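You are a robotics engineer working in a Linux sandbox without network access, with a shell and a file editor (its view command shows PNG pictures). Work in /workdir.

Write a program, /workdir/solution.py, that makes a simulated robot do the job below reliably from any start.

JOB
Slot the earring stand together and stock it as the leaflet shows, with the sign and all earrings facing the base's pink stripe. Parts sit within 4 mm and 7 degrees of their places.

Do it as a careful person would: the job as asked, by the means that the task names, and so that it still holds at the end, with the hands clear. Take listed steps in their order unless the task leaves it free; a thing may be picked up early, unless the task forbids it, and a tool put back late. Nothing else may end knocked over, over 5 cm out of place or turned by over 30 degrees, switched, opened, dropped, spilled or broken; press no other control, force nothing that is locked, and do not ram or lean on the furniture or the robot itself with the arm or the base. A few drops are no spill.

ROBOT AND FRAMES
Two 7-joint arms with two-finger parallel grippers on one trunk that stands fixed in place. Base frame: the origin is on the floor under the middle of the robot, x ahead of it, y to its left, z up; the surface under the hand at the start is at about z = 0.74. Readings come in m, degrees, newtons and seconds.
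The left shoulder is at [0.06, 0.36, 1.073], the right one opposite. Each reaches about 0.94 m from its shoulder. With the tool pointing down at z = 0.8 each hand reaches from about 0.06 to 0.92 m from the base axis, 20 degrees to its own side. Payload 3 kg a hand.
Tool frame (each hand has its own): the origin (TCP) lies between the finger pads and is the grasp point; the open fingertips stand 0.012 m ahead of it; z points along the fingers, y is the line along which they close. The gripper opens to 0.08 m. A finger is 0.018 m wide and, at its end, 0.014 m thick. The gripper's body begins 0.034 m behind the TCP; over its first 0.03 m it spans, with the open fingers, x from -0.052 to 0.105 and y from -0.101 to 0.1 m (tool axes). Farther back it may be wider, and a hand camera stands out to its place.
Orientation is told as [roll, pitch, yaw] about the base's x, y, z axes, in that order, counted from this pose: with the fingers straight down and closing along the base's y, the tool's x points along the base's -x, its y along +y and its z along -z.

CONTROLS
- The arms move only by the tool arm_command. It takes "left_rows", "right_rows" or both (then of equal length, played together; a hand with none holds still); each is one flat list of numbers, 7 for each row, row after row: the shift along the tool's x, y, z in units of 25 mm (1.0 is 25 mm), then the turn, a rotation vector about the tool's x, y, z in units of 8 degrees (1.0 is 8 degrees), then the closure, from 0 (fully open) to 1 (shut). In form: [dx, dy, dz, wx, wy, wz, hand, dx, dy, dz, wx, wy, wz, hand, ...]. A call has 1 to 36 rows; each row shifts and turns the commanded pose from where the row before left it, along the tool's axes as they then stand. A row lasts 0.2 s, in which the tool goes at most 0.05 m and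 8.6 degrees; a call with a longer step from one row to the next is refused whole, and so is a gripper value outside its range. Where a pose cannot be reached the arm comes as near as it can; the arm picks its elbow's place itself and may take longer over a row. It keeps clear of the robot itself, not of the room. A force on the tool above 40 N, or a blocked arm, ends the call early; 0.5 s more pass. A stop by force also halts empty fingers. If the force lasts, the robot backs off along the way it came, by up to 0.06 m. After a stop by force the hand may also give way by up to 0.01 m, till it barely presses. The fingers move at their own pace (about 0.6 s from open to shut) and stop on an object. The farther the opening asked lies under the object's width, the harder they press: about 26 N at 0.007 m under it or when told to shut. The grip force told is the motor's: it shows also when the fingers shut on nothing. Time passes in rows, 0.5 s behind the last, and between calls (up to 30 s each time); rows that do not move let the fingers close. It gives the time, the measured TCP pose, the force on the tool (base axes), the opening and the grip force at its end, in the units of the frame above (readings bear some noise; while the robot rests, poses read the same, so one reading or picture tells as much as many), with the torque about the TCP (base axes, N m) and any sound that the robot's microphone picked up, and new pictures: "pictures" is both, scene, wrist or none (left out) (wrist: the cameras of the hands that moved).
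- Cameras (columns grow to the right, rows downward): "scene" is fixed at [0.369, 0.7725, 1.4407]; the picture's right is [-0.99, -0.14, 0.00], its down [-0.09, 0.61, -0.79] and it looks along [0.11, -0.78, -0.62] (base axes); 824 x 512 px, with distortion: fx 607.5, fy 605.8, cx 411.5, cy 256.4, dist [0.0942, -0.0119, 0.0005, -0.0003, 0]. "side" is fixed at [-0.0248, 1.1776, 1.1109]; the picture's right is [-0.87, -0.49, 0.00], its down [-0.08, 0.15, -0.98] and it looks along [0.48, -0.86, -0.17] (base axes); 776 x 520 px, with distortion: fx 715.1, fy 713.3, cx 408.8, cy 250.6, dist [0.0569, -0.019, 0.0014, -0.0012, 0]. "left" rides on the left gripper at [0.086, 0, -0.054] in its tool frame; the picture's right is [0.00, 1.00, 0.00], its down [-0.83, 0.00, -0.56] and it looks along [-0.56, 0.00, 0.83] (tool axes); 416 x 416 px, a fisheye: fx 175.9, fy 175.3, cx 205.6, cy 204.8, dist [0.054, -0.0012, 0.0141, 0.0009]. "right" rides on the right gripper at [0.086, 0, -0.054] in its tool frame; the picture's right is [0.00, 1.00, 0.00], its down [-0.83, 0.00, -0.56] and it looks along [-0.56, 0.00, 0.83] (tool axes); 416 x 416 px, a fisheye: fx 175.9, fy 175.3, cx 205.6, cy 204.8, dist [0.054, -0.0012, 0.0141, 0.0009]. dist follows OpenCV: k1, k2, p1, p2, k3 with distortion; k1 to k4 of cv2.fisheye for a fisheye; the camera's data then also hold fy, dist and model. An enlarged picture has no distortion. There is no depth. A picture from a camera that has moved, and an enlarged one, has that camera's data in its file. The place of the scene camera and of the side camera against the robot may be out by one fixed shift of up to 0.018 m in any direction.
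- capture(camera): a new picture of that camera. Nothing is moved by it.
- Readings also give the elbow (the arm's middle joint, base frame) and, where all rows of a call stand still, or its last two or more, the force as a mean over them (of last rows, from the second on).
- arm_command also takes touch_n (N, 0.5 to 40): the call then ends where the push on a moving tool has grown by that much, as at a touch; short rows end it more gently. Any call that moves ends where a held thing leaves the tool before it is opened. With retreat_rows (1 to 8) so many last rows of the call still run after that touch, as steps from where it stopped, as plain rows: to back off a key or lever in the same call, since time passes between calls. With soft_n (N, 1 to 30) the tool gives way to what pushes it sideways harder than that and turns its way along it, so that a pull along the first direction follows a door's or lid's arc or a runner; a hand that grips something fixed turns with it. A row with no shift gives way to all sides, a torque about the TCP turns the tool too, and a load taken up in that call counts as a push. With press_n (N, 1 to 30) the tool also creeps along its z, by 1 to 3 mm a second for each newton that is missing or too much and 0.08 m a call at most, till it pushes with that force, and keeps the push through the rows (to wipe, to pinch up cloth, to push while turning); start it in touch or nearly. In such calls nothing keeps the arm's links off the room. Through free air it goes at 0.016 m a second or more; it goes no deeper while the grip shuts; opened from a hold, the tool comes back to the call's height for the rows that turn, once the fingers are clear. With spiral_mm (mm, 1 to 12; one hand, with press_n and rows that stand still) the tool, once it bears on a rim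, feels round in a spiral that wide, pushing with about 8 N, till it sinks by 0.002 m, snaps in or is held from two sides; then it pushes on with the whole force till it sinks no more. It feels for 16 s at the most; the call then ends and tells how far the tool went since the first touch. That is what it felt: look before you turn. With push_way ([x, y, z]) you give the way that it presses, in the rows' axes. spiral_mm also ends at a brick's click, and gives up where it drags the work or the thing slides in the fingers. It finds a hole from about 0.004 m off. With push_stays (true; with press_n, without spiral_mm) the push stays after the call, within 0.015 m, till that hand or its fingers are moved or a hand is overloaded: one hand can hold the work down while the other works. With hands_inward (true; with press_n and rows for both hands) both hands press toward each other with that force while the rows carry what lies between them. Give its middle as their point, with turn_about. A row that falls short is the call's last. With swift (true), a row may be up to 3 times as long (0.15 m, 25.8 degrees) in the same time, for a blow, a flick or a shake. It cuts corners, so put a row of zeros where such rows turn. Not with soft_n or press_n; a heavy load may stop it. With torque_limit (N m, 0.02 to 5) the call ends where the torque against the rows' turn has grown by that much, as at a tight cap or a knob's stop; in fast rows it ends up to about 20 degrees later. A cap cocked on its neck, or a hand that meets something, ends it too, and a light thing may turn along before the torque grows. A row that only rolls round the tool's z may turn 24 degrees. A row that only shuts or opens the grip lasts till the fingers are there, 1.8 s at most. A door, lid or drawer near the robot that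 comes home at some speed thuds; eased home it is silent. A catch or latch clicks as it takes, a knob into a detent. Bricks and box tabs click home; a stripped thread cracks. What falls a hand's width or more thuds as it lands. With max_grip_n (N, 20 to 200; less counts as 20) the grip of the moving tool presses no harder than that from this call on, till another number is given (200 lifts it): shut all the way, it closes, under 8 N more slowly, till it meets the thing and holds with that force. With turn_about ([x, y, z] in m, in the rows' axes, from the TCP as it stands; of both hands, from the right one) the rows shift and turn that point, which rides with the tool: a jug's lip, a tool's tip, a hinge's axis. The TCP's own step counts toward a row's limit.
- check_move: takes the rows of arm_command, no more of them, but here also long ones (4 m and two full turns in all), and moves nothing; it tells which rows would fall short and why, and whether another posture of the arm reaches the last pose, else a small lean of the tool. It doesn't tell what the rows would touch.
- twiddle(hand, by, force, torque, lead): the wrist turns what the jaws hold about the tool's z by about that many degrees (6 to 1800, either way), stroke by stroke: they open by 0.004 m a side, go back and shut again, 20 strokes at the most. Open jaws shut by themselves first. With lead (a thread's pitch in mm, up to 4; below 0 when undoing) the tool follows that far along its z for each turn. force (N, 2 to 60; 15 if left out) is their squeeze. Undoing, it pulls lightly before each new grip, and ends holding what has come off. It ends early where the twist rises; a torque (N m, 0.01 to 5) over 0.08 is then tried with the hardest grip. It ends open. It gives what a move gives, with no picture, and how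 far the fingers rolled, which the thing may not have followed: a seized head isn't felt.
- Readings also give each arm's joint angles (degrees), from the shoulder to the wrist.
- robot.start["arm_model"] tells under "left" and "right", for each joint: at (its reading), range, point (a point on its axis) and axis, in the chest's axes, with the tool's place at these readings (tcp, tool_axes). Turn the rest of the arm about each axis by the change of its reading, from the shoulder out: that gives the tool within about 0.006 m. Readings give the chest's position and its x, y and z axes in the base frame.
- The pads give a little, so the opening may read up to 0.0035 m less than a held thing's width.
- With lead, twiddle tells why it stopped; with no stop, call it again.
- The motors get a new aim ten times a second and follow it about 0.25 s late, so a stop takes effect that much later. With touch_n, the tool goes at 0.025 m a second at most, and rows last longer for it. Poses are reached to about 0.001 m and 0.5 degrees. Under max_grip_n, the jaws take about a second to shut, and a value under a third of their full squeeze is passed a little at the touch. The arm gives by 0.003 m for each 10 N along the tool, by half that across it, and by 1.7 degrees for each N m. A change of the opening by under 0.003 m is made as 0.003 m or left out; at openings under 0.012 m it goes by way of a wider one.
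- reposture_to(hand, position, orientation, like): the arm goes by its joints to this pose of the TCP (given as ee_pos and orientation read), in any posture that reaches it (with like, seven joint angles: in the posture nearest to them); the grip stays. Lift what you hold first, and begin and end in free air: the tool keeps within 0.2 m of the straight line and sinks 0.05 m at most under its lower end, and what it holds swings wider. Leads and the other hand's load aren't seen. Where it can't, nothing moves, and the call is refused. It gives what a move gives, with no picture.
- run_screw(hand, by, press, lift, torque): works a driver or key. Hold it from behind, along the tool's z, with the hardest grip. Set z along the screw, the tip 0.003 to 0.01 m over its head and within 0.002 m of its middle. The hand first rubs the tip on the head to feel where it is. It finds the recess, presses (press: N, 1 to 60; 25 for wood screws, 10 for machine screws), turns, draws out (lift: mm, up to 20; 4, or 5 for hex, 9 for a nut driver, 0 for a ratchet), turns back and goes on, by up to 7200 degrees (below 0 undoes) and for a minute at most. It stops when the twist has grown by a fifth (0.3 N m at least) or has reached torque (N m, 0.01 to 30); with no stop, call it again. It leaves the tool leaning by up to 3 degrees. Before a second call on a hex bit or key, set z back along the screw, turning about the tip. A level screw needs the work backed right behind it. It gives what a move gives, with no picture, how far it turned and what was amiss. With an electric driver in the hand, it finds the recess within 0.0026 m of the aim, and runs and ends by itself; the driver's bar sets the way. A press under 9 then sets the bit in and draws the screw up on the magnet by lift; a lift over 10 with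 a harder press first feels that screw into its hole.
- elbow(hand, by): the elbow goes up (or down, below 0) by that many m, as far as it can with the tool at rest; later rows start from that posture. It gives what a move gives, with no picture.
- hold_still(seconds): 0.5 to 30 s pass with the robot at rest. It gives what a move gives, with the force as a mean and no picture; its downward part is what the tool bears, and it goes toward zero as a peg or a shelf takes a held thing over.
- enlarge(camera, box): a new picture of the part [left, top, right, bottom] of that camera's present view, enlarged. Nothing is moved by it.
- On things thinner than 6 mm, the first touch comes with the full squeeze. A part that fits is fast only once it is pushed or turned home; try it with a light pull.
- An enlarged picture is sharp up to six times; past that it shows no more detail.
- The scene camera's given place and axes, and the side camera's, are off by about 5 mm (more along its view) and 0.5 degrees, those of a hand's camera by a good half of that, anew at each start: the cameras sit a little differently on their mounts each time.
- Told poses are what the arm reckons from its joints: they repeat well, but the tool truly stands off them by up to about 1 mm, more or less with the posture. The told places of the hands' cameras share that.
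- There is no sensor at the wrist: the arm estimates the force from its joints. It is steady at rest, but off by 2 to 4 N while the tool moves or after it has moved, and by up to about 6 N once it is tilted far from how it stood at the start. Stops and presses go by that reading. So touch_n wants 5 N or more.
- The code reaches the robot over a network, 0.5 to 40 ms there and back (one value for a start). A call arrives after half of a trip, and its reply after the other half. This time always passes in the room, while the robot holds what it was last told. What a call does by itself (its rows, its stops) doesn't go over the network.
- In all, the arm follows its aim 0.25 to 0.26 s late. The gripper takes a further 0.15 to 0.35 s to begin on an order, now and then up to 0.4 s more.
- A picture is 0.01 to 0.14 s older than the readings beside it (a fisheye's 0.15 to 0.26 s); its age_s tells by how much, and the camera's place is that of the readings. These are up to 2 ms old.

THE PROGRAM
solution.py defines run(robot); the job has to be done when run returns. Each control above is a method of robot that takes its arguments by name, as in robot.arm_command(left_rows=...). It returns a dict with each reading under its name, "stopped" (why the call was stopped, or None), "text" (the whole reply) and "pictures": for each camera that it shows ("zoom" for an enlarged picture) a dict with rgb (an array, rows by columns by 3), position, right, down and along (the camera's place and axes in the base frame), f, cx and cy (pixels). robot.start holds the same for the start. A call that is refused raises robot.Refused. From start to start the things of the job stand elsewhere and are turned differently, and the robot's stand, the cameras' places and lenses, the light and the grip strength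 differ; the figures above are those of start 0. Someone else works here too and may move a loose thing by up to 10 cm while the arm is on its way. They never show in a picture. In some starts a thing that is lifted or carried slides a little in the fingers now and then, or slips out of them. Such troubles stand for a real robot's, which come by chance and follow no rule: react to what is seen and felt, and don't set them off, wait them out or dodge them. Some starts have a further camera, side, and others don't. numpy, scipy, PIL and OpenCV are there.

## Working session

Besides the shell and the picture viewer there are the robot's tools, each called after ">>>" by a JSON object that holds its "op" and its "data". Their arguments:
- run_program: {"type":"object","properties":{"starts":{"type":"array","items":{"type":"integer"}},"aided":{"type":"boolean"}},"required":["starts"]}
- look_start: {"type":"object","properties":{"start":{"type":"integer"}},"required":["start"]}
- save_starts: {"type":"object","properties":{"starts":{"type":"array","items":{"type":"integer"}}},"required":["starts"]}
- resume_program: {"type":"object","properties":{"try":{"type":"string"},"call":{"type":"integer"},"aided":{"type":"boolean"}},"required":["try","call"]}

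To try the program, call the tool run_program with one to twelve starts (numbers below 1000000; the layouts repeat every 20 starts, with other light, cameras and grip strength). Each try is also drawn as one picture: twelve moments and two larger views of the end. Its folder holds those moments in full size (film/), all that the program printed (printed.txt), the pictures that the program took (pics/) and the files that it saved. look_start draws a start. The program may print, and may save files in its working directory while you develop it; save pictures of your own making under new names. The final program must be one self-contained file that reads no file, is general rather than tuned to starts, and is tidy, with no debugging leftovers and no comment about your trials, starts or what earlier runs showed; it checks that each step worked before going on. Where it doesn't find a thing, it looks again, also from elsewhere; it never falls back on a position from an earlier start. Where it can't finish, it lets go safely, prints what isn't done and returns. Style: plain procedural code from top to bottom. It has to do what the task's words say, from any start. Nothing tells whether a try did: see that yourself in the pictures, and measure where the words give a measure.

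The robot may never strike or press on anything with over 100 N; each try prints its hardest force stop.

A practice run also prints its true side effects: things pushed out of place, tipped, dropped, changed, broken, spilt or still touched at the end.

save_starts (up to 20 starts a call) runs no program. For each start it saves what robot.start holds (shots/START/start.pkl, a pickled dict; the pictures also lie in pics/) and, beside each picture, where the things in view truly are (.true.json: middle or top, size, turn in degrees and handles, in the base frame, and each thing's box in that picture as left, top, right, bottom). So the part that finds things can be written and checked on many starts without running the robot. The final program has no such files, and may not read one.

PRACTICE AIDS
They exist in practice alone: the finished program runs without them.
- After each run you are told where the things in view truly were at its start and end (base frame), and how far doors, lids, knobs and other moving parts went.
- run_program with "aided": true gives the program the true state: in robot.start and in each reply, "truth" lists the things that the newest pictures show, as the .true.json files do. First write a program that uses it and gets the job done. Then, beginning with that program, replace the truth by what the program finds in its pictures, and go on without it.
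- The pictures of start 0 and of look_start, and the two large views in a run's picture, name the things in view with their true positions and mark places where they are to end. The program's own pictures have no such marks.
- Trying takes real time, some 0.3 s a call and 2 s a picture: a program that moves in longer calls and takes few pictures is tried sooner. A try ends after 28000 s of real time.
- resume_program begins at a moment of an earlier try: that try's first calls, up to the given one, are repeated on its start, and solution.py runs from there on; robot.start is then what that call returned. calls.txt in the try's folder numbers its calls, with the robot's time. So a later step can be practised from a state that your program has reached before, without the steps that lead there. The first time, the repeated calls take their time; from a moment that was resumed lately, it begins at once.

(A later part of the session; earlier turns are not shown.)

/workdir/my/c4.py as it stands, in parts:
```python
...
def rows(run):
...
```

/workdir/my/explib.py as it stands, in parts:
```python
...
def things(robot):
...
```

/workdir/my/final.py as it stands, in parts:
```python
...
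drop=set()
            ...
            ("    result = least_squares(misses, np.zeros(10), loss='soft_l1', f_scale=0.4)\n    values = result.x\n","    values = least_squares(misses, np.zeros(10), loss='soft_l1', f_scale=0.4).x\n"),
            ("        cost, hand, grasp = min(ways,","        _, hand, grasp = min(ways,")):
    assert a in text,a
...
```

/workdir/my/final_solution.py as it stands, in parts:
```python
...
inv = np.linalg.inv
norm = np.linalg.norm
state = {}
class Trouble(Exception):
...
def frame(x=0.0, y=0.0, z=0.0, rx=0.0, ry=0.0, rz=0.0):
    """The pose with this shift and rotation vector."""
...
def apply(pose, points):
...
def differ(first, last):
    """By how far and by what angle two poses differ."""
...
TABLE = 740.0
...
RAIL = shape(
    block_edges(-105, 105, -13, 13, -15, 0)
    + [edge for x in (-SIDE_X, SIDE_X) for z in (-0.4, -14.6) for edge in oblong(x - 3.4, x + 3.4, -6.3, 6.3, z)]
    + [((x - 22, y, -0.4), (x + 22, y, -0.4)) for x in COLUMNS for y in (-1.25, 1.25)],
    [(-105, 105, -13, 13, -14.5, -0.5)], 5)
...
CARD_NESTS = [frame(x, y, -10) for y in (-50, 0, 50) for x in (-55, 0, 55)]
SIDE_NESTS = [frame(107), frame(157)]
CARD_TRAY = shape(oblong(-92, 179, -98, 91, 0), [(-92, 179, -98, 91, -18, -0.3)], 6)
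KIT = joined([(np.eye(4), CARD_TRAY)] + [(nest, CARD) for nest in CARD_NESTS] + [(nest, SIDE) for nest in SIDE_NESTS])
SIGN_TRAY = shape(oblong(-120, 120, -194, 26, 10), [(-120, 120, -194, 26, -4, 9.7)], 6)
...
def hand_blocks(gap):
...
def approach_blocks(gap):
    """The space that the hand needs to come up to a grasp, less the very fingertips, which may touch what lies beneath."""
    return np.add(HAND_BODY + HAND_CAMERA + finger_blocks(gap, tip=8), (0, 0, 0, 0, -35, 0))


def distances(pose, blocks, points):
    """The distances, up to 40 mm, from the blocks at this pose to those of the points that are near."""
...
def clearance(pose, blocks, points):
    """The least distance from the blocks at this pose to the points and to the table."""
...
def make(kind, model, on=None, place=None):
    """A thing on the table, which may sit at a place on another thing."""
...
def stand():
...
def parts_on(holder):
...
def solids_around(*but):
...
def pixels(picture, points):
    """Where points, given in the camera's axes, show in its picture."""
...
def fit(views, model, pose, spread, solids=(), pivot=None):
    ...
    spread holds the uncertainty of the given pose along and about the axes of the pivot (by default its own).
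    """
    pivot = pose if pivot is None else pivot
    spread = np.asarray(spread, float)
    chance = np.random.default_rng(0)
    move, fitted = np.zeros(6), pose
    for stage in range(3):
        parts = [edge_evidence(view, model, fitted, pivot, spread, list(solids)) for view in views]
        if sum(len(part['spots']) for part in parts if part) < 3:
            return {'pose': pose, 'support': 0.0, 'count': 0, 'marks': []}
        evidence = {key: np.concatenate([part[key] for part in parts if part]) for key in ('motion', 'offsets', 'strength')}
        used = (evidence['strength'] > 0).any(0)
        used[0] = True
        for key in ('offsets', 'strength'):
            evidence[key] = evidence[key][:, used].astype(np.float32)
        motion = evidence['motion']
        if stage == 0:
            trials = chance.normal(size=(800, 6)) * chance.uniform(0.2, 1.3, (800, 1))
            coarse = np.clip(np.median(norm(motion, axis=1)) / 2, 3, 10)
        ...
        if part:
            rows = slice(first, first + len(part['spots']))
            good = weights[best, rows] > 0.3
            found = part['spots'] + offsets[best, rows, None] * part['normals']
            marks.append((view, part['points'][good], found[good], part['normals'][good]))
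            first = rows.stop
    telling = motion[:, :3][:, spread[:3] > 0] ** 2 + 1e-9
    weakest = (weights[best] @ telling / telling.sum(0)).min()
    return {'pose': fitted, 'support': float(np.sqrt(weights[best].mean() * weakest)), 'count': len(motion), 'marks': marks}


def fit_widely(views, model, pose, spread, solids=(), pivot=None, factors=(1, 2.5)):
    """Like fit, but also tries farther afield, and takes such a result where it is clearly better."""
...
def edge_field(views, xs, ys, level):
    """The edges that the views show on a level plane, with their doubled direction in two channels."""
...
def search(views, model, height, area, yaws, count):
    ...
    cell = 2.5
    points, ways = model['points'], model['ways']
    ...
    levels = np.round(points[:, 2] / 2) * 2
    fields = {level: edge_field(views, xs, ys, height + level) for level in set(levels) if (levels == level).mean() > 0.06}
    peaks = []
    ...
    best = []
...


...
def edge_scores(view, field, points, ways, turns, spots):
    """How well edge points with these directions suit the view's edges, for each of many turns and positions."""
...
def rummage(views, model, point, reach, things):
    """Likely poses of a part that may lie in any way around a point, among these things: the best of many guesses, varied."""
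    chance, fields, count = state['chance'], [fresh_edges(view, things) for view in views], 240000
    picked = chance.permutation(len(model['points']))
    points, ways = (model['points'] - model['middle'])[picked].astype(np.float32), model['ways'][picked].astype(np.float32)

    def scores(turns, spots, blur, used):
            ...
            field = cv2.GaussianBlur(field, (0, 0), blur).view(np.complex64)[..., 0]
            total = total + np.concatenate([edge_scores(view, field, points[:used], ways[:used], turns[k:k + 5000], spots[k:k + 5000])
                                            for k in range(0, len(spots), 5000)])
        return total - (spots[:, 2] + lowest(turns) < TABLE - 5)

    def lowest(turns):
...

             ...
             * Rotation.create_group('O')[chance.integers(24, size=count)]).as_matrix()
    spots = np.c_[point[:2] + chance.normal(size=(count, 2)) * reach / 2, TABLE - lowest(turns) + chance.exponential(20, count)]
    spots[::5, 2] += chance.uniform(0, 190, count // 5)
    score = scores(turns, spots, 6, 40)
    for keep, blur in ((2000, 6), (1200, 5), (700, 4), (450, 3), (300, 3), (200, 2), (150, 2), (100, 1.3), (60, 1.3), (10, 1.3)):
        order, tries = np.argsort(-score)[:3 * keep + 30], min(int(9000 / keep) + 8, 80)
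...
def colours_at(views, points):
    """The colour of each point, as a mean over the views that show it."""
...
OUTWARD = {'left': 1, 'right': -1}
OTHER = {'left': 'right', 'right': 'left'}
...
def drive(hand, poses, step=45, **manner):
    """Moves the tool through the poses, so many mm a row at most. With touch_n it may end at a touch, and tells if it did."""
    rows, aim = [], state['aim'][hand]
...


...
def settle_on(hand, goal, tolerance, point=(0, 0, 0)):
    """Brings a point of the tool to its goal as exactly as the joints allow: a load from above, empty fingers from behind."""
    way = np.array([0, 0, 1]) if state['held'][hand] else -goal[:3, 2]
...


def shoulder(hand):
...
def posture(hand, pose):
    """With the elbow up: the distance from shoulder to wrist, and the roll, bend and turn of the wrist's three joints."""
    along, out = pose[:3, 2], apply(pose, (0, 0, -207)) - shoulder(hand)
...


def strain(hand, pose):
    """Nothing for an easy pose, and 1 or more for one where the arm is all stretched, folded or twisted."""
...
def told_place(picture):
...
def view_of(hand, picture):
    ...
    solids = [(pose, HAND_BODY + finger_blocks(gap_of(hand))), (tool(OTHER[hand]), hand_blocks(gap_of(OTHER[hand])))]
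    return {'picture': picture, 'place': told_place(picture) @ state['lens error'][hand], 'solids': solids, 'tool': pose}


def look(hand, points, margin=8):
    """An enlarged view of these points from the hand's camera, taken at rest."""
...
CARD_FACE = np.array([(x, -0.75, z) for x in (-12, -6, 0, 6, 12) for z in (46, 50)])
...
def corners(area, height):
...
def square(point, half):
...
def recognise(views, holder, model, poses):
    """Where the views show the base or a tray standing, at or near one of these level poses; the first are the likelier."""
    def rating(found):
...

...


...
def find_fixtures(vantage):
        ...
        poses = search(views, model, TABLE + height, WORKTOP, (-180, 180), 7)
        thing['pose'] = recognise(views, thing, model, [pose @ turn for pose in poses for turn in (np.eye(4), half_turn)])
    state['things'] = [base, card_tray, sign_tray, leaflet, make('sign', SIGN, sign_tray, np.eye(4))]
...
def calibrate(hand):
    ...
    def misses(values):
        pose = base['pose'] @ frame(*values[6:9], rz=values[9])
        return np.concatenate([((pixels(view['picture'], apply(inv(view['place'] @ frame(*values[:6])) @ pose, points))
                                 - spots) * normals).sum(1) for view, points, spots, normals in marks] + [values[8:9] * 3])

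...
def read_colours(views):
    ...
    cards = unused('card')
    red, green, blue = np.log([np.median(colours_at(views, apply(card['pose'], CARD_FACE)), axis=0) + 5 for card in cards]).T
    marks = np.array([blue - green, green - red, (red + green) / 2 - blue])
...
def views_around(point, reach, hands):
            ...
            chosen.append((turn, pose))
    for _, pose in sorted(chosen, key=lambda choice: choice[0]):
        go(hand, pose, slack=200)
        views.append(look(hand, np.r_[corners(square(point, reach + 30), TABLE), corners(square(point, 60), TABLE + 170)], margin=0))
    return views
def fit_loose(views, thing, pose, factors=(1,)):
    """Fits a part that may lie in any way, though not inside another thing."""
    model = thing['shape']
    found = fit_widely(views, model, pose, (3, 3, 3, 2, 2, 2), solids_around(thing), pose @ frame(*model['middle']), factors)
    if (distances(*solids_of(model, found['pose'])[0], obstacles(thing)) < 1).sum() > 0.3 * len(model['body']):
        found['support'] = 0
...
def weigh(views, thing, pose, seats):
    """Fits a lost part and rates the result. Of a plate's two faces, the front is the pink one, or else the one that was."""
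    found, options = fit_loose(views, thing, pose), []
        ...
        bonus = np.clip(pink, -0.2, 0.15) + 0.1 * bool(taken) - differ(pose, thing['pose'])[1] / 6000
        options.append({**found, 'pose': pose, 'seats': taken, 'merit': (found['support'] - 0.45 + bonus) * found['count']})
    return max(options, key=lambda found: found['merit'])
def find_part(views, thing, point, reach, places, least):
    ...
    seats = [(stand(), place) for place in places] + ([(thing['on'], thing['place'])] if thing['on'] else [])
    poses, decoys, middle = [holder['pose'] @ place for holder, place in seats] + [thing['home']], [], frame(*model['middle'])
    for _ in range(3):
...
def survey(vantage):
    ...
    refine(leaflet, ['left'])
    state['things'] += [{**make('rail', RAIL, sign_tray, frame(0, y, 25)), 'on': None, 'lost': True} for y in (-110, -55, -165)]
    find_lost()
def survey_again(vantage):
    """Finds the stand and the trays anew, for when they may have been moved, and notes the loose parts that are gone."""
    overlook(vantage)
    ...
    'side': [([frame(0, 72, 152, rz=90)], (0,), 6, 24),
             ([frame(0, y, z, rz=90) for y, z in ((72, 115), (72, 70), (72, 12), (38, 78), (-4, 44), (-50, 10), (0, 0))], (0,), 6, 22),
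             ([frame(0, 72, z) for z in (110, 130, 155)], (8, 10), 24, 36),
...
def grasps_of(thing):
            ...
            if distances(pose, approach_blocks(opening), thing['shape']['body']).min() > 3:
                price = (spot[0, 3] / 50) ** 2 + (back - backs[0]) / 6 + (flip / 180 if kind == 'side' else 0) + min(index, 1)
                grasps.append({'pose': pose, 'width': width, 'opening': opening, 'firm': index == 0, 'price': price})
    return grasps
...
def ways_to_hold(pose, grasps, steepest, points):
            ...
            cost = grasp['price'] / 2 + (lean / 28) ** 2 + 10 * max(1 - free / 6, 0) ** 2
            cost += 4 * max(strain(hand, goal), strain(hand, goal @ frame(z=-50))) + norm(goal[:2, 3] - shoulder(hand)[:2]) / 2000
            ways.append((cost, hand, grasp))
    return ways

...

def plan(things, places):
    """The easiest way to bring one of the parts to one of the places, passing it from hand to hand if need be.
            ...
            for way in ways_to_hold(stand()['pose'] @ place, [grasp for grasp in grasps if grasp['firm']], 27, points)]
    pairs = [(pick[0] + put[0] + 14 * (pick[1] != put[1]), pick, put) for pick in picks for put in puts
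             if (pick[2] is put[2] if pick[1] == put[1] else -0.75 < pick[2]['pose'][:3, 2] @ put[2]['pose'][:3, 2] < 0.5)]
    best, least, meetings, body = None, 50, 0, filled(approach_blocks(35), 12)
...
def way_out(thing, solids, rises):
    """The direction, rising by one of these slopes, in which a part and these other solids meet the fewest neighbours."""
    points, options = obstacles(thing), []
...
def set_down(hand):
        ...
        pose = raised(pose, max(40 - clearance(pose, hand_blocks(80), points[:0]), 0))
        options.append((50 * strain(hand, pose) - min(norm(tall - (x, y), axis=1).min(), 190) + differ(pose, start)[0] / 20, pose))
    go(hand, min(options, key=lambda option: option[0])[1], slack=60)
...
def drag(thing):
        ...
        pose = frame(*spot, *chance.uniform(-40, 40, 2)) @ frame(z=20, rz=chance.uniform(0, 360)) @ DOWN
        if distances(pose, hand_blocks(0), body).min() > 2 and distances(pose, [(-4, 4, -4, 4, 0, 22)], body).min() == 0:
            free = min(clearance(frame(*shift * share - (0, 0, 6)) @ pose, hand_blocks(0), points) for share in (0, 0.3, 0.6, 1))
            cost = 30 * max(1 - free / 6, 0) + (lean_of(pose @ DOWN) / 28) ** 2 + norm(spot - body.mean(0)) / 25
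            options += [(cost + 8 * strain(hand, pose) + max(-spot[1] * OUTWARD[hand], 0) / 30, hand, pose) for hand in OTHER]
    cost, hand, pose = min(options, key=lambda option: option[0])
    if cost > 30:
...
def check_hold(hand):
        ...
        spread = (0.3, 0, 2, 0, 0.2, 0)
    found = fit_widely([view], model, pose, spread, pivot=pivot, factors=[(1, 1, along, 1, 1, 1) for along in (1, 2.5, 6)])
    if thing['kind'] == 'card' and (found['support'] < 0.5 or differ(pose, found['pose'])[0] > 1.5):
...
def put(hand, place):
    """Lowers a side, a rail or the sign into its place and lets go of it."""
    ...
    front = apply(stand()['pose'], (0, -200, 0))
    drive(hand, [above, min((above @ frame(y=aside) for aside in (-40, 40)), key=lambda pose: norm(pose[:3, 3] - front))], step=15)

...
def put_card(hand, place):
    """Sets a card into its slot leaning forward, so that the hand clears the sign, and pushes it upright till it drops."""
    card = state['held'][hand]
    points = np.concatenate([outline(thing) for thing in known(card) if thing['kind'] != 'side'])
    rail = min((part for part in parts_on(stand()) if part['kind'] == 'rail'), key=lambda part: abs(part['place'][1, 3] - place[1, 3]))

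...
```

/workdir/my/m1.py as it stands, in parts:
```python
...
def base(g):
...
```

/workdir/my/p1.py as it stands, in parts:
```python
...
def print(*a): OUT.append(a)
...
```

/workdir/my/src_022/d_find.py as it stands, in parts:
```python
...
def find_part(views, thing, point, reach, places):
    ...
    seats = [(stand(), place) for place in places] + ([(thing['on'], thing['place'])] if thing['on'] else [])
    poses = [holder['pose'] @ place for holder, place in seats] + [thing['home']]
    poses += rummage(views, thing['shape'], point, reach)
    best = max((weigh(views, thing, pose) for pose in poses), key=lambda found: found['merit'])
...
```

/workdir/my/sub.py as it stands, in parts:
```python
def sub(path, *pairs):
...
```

```bash
cd /workdir; cat my/sub.py; cat my/build.sh; cat my/dev.py; for f in src/*.py; do echo $f; awk 'length>120{print FNR": "$0}' $f | cut -c1-70; done
```

```text
def sub(path, *pairs):
    s=open(path).read()
    for a,b in zip(pairs[::2],pairs[1::2]):
        assert a in s, (path,a)
        s=s.replace(a,b)
    open(path,'w').write(s)
def between(path, a, b, new):
    s=open(path).read()
    i=s.index(a); j=s.index(b,i) if b else len(s)
    open(path,'w').write(s[:i]+new+s[j:])
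#!/bin/bash
# my/build.sh [dev files...]
cd /workdir
python3 - "$@" <<'P'
import sys,glob
parts=[open(f).read().strip('\n') for f in sorted(glob.glob('src/*.py'))+sys.argv[1:]]
open('solution.py','w').write('\n\n\n'.join(parts)+'\n')
P
python3 -c "import ast;ast.parse(open('/workdir/solution.py').read())" && wc -l solution.py


import pickle
np.set_printoptions(precision=2, suppress=True, linewidth=170)
LOG = []
say = print


def print(*a):
    with open('debug.txt', 'a') as f:
        say(*a, file=f)
    if str(a[0]).startswith(('TROUBLE', 'Stopped', 'NOT', 'again', 'The hands')):
        say(*a)


def track(hand):
    e = state['readings'][hand + '_elbow']
    with open('track.txt', 'a') as f:
        say(state['readings']['time'], hand, six(tool(hand) @ DOWN).round(1), e, state['readings'][hand + '_joint angles'], np.round(posture(hand, tool(hand))), file=f)
    if abs(e[1]) > 0.42:
        print('WIDE', hand, e, six(tool(hand) @ DOWN))



def note(tag, views, model, found, prior=None, pivot=None):
    pivot = prior if pivot is None else pivot
    change = np.r_[found['pose'][:3, 3], yaw_of(found['pose'])] if prior is None else six(inv(pivot) @ found['pose'] @ inv(prior) @ pivot)
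    print(' ', len(LOG), tag, round(found['support'], 2), change)
    LOG.append({'tag': tag, 'views': views, 'model': model, 'pose': found['pose'], 'prior': prior, 'pivot': pivot,
                'support': found['support'], 'truth': state['readings'].get('truth'), 'time': state['readings']['time']})


def save(name='state', log=True):
    if log:
        pickle.dump(LOG, open('log.pkl', 'wb'))
    print('SAVE', name, state['readings']['time'])
    pickle.dump({k: v for k, v in state.items() if k != 'robot'}, open(name + '.pkl', 'wb'))


def from_truth(truth):
    things = []
    for t in truth:
        pose = frame(*np.array(t['centre']) * 1000, rz=t['yaw'])
        n = t['name']
        for name, kind, model, off in (('stand base', 'base', BASE, frame(z=10)), ('stepped side', 'side', SIDE, frame(0, -9, -81.5)),
                                       ('card rail', 'rail', RAIL, frame(z=7.5)), ('header sign', 'sign', SIGN, frame(z=-26)),
                                       ('display card', 'card', CARD, frame(z=-29))):
            if name in n:
                things.append({**make(kind, model), 'pose': pose @ off, 'colour': n.split()[0] if kind == 'card' else None, 'tilt': t['tilt']})
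    return things


def compare(truth):
    for t in from_truth(truth):
        m = min([x for x in state['things'] if x['kind'] == t['kind']], key=lambda x: norm(x['pose'][:3, 3] - t['pose'][:3, 3]))
        d = np.r_[apply(inv(t['pose']), m['pose'][:3, 3]), wrap(yaw_of(m['pose']) - yaw_of(t['pose'])), lean_of(m['pose']), t['tilt']]
        if t['kind'] == 'rail':
            d[3] = (d[3] + 90) % 180 - 90
        print('CMP', t['kind'], d, 'BADCOLOUR' if m['colour'] != t['colour'] else '')


def restore(robot, path):
    state.update(pickle.load(open(path, 'rb')))
    state['robot'] = robot
    state['readings'].update(robot.start)
src/a_base.py
191:     """The space that the hand needs to come up to a grasp, less 
src/b_fit.py
105:         evidence = {key: np.concatenate([part[key] for part in pa
142:     return {'pose': fitted, 'support': float(np.sqrt(weights[best
src/b_search.py
24:     fields = {level: edge_field(views, xs, ys, height + level) for
82:     """Likely poses of a part that may lie in any way around a poi
85:     points, ways = (model['points'] - model['middle'])[picked].ast
91:             total = total + np.concatenate([edge_scores(view, fiel
101:     spots = np.c_[point[:2] + chance.normal(size=(count, 2)) * re
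104:     for keep, blur in ((2000, 6), (1200, 5), (700, 4), (450, 3), 
src/c_move.py
40:     """Moves the tool through the poses, so many mm a row at most.
83:     """Brings a point of the tool to its goal as exactly as the jo
89:             print('   settle', attempt, miss, off, state['readings
105:     """With the elbow up: the distance from shoulder to wrist, an
229:     return {'picture': picture, 'place': told_place(picture) @ st
src/d_find.py
38:     """Where the views show the base or a tray standing, at or nea
83:         thing['pose'] = recognise(views, thing, model, [pose @ tur
109:                                  - spots) * normals).sum(1) for v
133:     red, green, blue = np.log([np.median(colours_at(views, apply(
158:         views.append(look(hand, np.r_[corners(square(point, reach
165:     found = fit_widely(views, model, pose, (3, 3, 3, 2, 2, 2), so
172:     """Fits a lost part and rates the result. Of a plate's two fa
179:         options.append({**found, 'pose': pose, 'seats': taken, 'm
190:     poses, decoys, middle = [holder['pose'] @ place for holder, p
197:         print('  merits', [(round(f['support'], 2), f['count'], r
244:     state['things'] += [{**make('rail', RAIL, sign_tray, frame(0,
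249:     """Finds the stand and the trays anew, for when they may have
src/e_work.py
14:              ([frame(0, y, z, rz=90) for y, z in ((72, 115), (72, 
33:                 price = (spot[0, 3] / 50) ** 2 + (back - backs[0])
61:             cost += 4 * max(strain(hand, goal), strain(hand, goal 
96:              if (pick[2] is put[2] if pick[1] == put[1] else -0.75
112:     print('PLAN', best[2][0], kind, round(least, 2), six(best[2][
142:     """The direction, rising by one of these slopes, in which a p
209:         options.append((50 * strain(hand, pose) - min(norm(tall -
223:         if distances(pose, hand_blocks(0), body).min() > 2 and di
224:             free = min(clearance(frame(*shift * share - (0, 0, 6)
226:             options += [(cost + 8 * strain(hand, pose) + max(-spo
251:         print('PLAN', hand, 'rough', round(cost, 2), len(ways), s
291:     found = fit_widely([view], model, pose, spread, pivot=pivot, 
331:             print('down', through, six(inv(stand()['pose'] @ plac
342:     drive(hand, [above, min((above @ frame(y=aside) for aside in 
365:     """Sets a card into its slot leaning forward, so that the han
368:     rail = min((part for part in parts_on(stand()) if part['kind'
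387:         print('lean', angle, 'settled', six(inv(entry) @ raised(t
389:         print('down', through, round(depth, 1), six(inv(entry) @ 
```

```bash
cd /workdir; cat > my/ed5.py <<'P'
exec(open('/workdir/my/sub.py').read())
sub('src/a_base.py',
'''    """The space that the hand needs to come up to a grasp, less the very fingertips, which may touch what lies beneath."""''',
'''    """The space that the hand needs to come up to a grasp, less the very fingertips, which may touch."""''')
sub('src/b_fit.py',
'''        if sum(len(part['spots']) for part in parts if part) < 3:''',
'''        seen = [part for part in parts if part]
        if sum(len(part['spots']) for part in seen) < 3:''',
'''np.concatenate([part[key] for part in parts if part]) for key in''','''np.concatenate([part[key] for part in seen]) for key in''',
'''    return {'pose': fitted, 'support': float(np.sqrt(weights[best].mean() * weakest)), 'count': len(motion), 'marks': marks}''',
'''    support = float(np.sqrt(weights[best].mean() * weakest))
    return {'pose': fitted, 'support': support, 'count': len(motion), 'marks': marks}''')
sub('src/b_search.py',
'''    fields = {level: edge_field(views, xs, ys, height + level) for level in set(levels) if (levels == level).mean() > 0.06}''',
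'''    fields = {level: edge_field(views, xs, ys, height + level)
              for level in set(levels) if (levels == level).mean() > 0.06}''',
'''    """Likely poses of a part that may lie in any way around a point, among these things: the best of many guesses, varied."""''',
'''    """Likely poses of a part that may lie in any way around a point, among these things.

    Of many random guesses the best are kept and varied, over and over, as the edges are made sharper.
    """''',
'''    points, ways = (model['points'] - model['middle'])[picked].astype(np.float32), model['ways'][picked].astype(np.float32)''',
'''    points = (model['points'] - model['middle'])[picked].astype(np.float32)
    ways = model['ways'][picked].astype(np.float32)''',
'''            total = total + np.concatenate([edge_scores(view, field, points[:used], ways[:used], turns[k:k + 5000], spots[k:k + 5000])
                                            for k in range(0, len(spots), 5000)])''',
'''            total = total + np.concatenate([
                edge_scores(view, field, points[:used], ways[:used], turns[k:k + 5000], spots[k:k + 5000])
                for k in range(0, len(spots), 5000)])''',
'''    spots = np.c_[point[:2] + chance.normal(size=(count, 2)) * reach / 2, TABLE - lowest(turns) + chance.exponential(20, count)]''',
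'''    spots = np.c_[point[:2] + chance.normal(size=(count, 2)) * reach / 2,
                  TABLE - lowest(turns) + chance.exponential(20, count)]''',
'''    for keep, blur in ((2000, 6), (1200, 5), (700, 4), (450, 3), (300, 3), (200, 2), (150, 2), (100, 1.3), (60, 1.3), (10, 1.3)):''',
'''    for keep, blur in zip((2000, 1200, 700, 450, 300, 200, 150, 100, 60, 10), (6, 5, 4, 3, 3, 2, 2, 1.3, 1.3, 1.3)):''')
sub('src/c_move.py',
'''    """Moves the tool through the poses, so many mm a row at most. With touch_n it may end at a touch, and tells if it did."""''',
'''    """Moves the tool through the poses, so many mm a row at most. With touch_n, tells whether it ended at a touch."""''',
'''    """Brings a point of the tool to its goal as exactly as the joints allow: a load from above, empty fingers from behind."""''',
'''    """Brings a point of the tool exactly to its goal: a load from above, empty fingers from behind."""''',
'''    """With the elbow up: the distance from shoulder to wrist, and the roll, bend and turn of the wrist's three joints."""''',
'''    """With the elbow up: the distance from shoulder to wrist, and the roll, bend and turn of the wrist's joints."""''',
'''    return {'picture': picture, 'place': told_place(picture) @ state['lens error'][hand], 'solids': solids, 'tool': pose}''',
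'''    place = told_place(picture) @ state['lens error'][hand]
    return {'picture': picture, 'place': place, 'solids': solids, 'tool': pose}''')
sub('src/d_find.py',
'''    """Where the views show the base or a tray standing, at or near one of these level poses; the first are the likelier."""''',
'''    """Where the views show the base or a tray, at or near one of these level poses; the first are the likelier."""''',
'''        thing['pose'] = recognise(views, thing, model, [pose @ turn for pose in poses for turn in (np.eye(4), half_turn)])''',
'''        both_ways = [pose @ turn for pose in poses for turn in (np.eye(4), half_turn)]
        thing['pose'] = recognise(views, thing, model, both_ways)''',
'''        pose = base['pose'] @ frame(*values[6:9], rz=values[9])
        return np.concatenate([((pixels(view['picture'], apply(inv(view['place'] @ frame(*values[:6])) @ pose, points))
                                 - spots) * normals).sum(1) for view, points, spots, normals in marks] + [values[8:9] * 3])''',
'''        pose, rows = base['pose'] @ frame(*values[6:9], rz=values[9]), []
        for view, points, spots, normals in marks:
            shown = pixels(view['picture'], apply(inv(view['place'] @ frame(*values[:6])) @ pose, points))
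            rows.append(((shown - spots) * normals).sum(1))
        return np.concatenate(rows + [values[8:9] * 3])''',
'''    red, green, blue = np.log([np.median(colours_at(views, apply(card['pose'], CARD_FACE)), axis=0) + 5 for card in cards]).T''',
'''    faces = [np.median(colours_at(views, apply(card['pose'], CARD_FACE)), axis=0) for card in cards]
    red, green, blue = np.log(np.transpose(faces) + 5)''',
'''    for _, pose in sorted(chosen, key=lambda choice: choice[0]):''',
'''    space = np.r_[corners(square(point, reach + 30), TABLE), corners(square(point, 60), TABLE + 170)]
    for _, pose in sorted(chosen, key=lambda choice: choice[0]):''',
'''look(hand, np.r_[corners(square(point, reach + 30), TABLE), corners(square(point, 60), TABLE + 170)], margin=0)''','''look(hand, space, margin=0)''',
'''    model = thing['shape']
    found = fit_widely(views, model, pose, (3, 3, 3, 2, 2, 2), solids_around(thing), pose @ frame(*model['middle']), factors)''',
'''    model = thing['shape']
    pivot = pose @ frame(*model['middle'])
    found = fit_widely(views, model, pose, (3, 3, 3, 2, 2, 2), solids_around(thing), pivot, factors)''',
'''    """Fits a lost part and rates the result. Of a plate's two faces, the front is the pink one, or else the one that was."""''',
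'''    """Fits a lost part and rates the result. A plate's front is its pink face, or else the one turned as before."""''',
'''        options.append({**found, 'pose': pose, 'seats': taken, 'merit': (found['support'] - 0.45 + bonus) * found['count']})''',
'''        merit = (found['support'] - 0.45 + bonus) * found['count']
        options.append({**found, 'pose': pose, 'seats': taken, 'merit': merit})''',
'''    poses, decoys, middle = [holder['pose'] @ place for holder, place in seats] + [thing['home']], [], frame(*model['middle'])''',
'''    poses = [holder['pose'] @ place for holder, place in seats] + [thing['home']]
    decoys, middle = [], frame(*model['middle'])''',
'''    state['things'] += [{**make('rail', RAIL, sign_tray, frame(0, y, 25)), 'on': None, 'lost': True} for y in (-110, -55, -165)]''',
'''    state['things'] += [{**make('rail', RAIL, sign_tray, bed), 'on': None, 'lost': True} for bed in RAIL_BEDS]''',
'''    """Finds the stand and the trays anew, for when they may have been moved, and notes the loose parts that are gone."""''',
'''    """Finds the stand and the trays anew, as they may have been moved, and notes the loose parts that are gone."""''')
sub('src/a_base.py',
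'''SIDE_NESTS = [frame(107), frame(157)]
''','''SIDE_NESTS = [frame(107), frame(157)]
RAIL_BEDS = [frame(0, y, 25) for y in (-110, -55, -165)]
''')
sub('src/e_work.py',
'''             ([frame(0, y, z, rz=90) for y, z in ((72, 115), (72, 70), (72, 12), (38, 78), (-4, 44), (-50, 10), (0, 0))], (0,), 6, 22),''',
'''             ([frame(0, y, z, rz=90)
               for y, z in ((72, 115), (72, 70), (72, 12), (38, 78), (-4, 44), (-50, 10), (0, 0))], (0,), 6, 22),''',
'''                price = (spot[0, 3] / 50) ** 2 + (back - backs[0]) / 6 + (flip / 180 if kind == 'side' else 0) + min(index, 1)''',
'''                price = (spot[0, 3] / 50) ** 2 + (back - backs[0]) / 6 + (flip / 180 if kind == 'side' else 0)
                price += min(index, 1)''',
'''            cost += 4 * max(strain(hand, goal), strain(hand, goal @ frame(z=-50))) + norm(goal[:2, 3] - shoulder(hand)[:2]) / 2000
''',
'''            cost += 4 * max(strain(hand, goal), strain(hand, goal @ frame(z=-50)))
            cost += norm(goal[:2, 3] - shoulder(hand)[:2]) / 2000
''',
'''    pairs = [(pick[0] + put[0] + 14 * (pick[1] != put[1]), pick, put) for pick in picks for put in puts
             if (pick[2] is put[2] if pick[1] == put[1] else -0.75 < pick[2]['pose'][:3, 2] @ put[2]['pose'][:3, 2] < 0.5)]''',
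'''    pairs = [(pick[0] + drop[0] + 14 * (pick[1] != drop[1]), pick, drop) for pick in picks for drop in puts
             if go_together(*pick[1:3], *drop[1:3])]''',
'''def plan(things, places):''',
'''def go_together(hand, grasp, last_hand, last_grasp):
    """One hand keeps its grasp; two hands have to come at the part from different sides."""
    if hand == last_hand:
        return grasp is last_grasp
    return -0.75 < grasp['pose'][:3, 2] @ last_grasp['pose'][:3, 2] < 0.5


def plan(things, places):''',
'''    """The direction, rising by one of these slopes, in which a part and these other solids meet the fewest neighbours."""''',
'''    """The direction, rising by one of these slopes, in which a part and these solids meet the fewest neighbours."""''',
'''        options.append((50 * strain(hand, pose) - min(norm(tall - (x, y), axis=1).min(), 190) + differ(pose, start)[0] / 20, pose))''',
'''        free = min(norm(tall - (x, y), axis=1).min(), 190)
        options.append((50 * strain(hand, pose) - free + differ(pose, start)[0] / 20, pose))''',
'''        if distances(pose, hand_blocks(0), body).min() > 2 and distances(pose, [(-4, 4, -4, 4, 0, 22)], body).min() == 0:
            free = min(clearance(frame(*shift * share - (0, 0, 6)) @ pose, hand_blocks(0), points) for share in (0, 0.3, 0.6, 1))
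''',
'''        over = distances(pose, [(-4, 4, -4, 4, 0, 22)], body).min() == 0
        if over and distances(pose, hand_blocks(0), body).min() > 2:
            free = min(clearance(frame(*shift * share - (0, 0, 6)) @ pose, hand_blocks(0), points)
                       for share in (0, 0.3, 0.6, 1))
''',
'''            options += [(cost + 8 * strain(hand, pose) + max(-spot[1] * OUTWARD[hand], 0) / 30, hand, pose) for hand in OTHER]''',
'''            options += [(cost + 8 * strain(hand, pose) + max(-spot[1] * OUTWARD[hand], 0) / 30, hand, pose)
                        for hand in OTHER]''',
'''    found = fit_widely([view], model, pose, spread, pivot=pivot, factors=[(1, 1, along, 1, 1, 1) for along in (1, 2.5, 6)])''',
'''    farther_along = [(1, 1, factor, 1, 1, 1) for factor in (1, 2.5, 6)]
    found = fit_widely([view], model, pose, spread, pivot=pivot, factors=farther_along)''',
'''    drive(hand, [above, min((above @ frame(y=aside) for aside in (-40, 40)), key=lambda pose: norm(pose[:3, 3] - front))], step=15)''',
'''    beside = min((above @ frame(y=aside) for aside in (-40, 40)), key=lambda pose: norm(pose[:3, 3] - front))
    drive(hand, [above, beside], step=15)''',
'''    """Sets a card into its slot leaning forward, so that the hand clears the sign, and pushes it upright till it drops."""''',
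'''    """Sets a card into its slot, leaning so that the hand clears the sign, and pushes it upright till it drops in."""''',
'''    rail = min((part for part in parts_on(stand()) if part['kind'] == 'rail'), key=lambda part: abs(part['place'][1, 3] - place[1, 3]))''',
'''    rails = [part for part in parts_on(stand()) if part['kind'] == 'rail']
    rail = min(rails, key=lambda part: abs(part['place'][1, 3] - place[1, 3]))''')
P
python3 my/ed5.py && grep -n -B3 -A3 "if not best" src/e_work.py; python3 my/final.py; awk 'length>120{print FNR": "$0}' my/final_solution.py
```

```text
117-            extra, meetings = extra + max(30 - apart, 0) / 5, meetings + 1
118-        if cost + extra < least:
119-            best, least = (thing, place, (hand, grasp), pose, (last_hand, last_grasp)), cost + extra
120:    if not best:
121-        return None
122-    print('PLAN', best[2][0], kind, round(least, 2), six(best[2][1]['pose'] @ DOWN), best[2][1]['width'], state['readings']['time'],
123-          '' if best[3] is None else ('HANDOVER', six(best[4][1]['pose'] @ DOWN)))
1569 lines; 0 over 120; longest 120
```

```bash
cd /workdir; python3 - <<'P'
exec(open('/workdir/my/sub.py').read())
sub('my/final.py','''            ("        cost, hand, grasp = min(ways,"''','''            ("    if not best:\\n        return None\\n",""),
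            ("        cost, hand, grasp = min(ways,"''')
P
python3 my/final.py; cat > my/lint.py <<'P'
import ast,builtins,sys
src=open('/workdir/my/final_solution.py').read()
tree=ast.parse(src)
loads={n.id for n in ast.walk(tree) if isinstance(n,ast.Name) and isinstance(n.ctx,ast.Load)}
top=set()
for n in tree.body:
    if isinstance(n,(ast.FunctionDef,ast.ClassDef)): top.add(n.name)
    elif isinstance(n,ast.Assign): top|={x.id for t in n.targets for x in ast.walk(t) if isinstance(x,ast.Name)}
    elif isinstance(n,(ast.Import,ast.ImportFrom)): top|={a.asname or a.name for a in n.names}
print('unused top',top-loads)
for f in tree.body:
    if isinstance(f,ast.FunctionDef):
        st={n.id for n in ast.walk(f) if isinstance(n,ast.Name) and isinstance(n.ctx,ast.Store)}|{a.arg for a in ast.walk(f) if isinstance(a,ast.arg)}|{g.name for g in ast.walk(f) if isinstance(g,ast.FunctionDef) and g is not f}|{h.name for h in ast.walk(f) if isinstance(h,ast.ExceptHandler) and h.name}
        ld={n.id for n in ast.walk(f) if isinstance(n,ast.Name) and isinstance(n.ctx,ast.Load)}
        if st-ld-{'_'}: print(f.name,'unused',st-ld-{'_'})
        und=ld-st-top-set(dir(builtins))
        if und: print(f.name,'UNDEFINED',und)
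P
python3 my/lint.py; grep -n "print\|open(\|pickle\|truth" my/final_solution.py
```

```text
1567 lines; 0 over 120; longest 120
unused top {'run'}
458:    """The pixels of a view that the edges of these things, or the print on them, account for."""
1561:        print('Stopped, because %s. Not done: %s.' % (trouble, ', '.join(step[0] for step in steps)))
1566:        print('The hands could not be put aside, because %s.' % trouble)
```

```bash
cd /workdir; cp my/final_solution.py solution.py; cp -r src my/src_033
```

```text
(no output)
```

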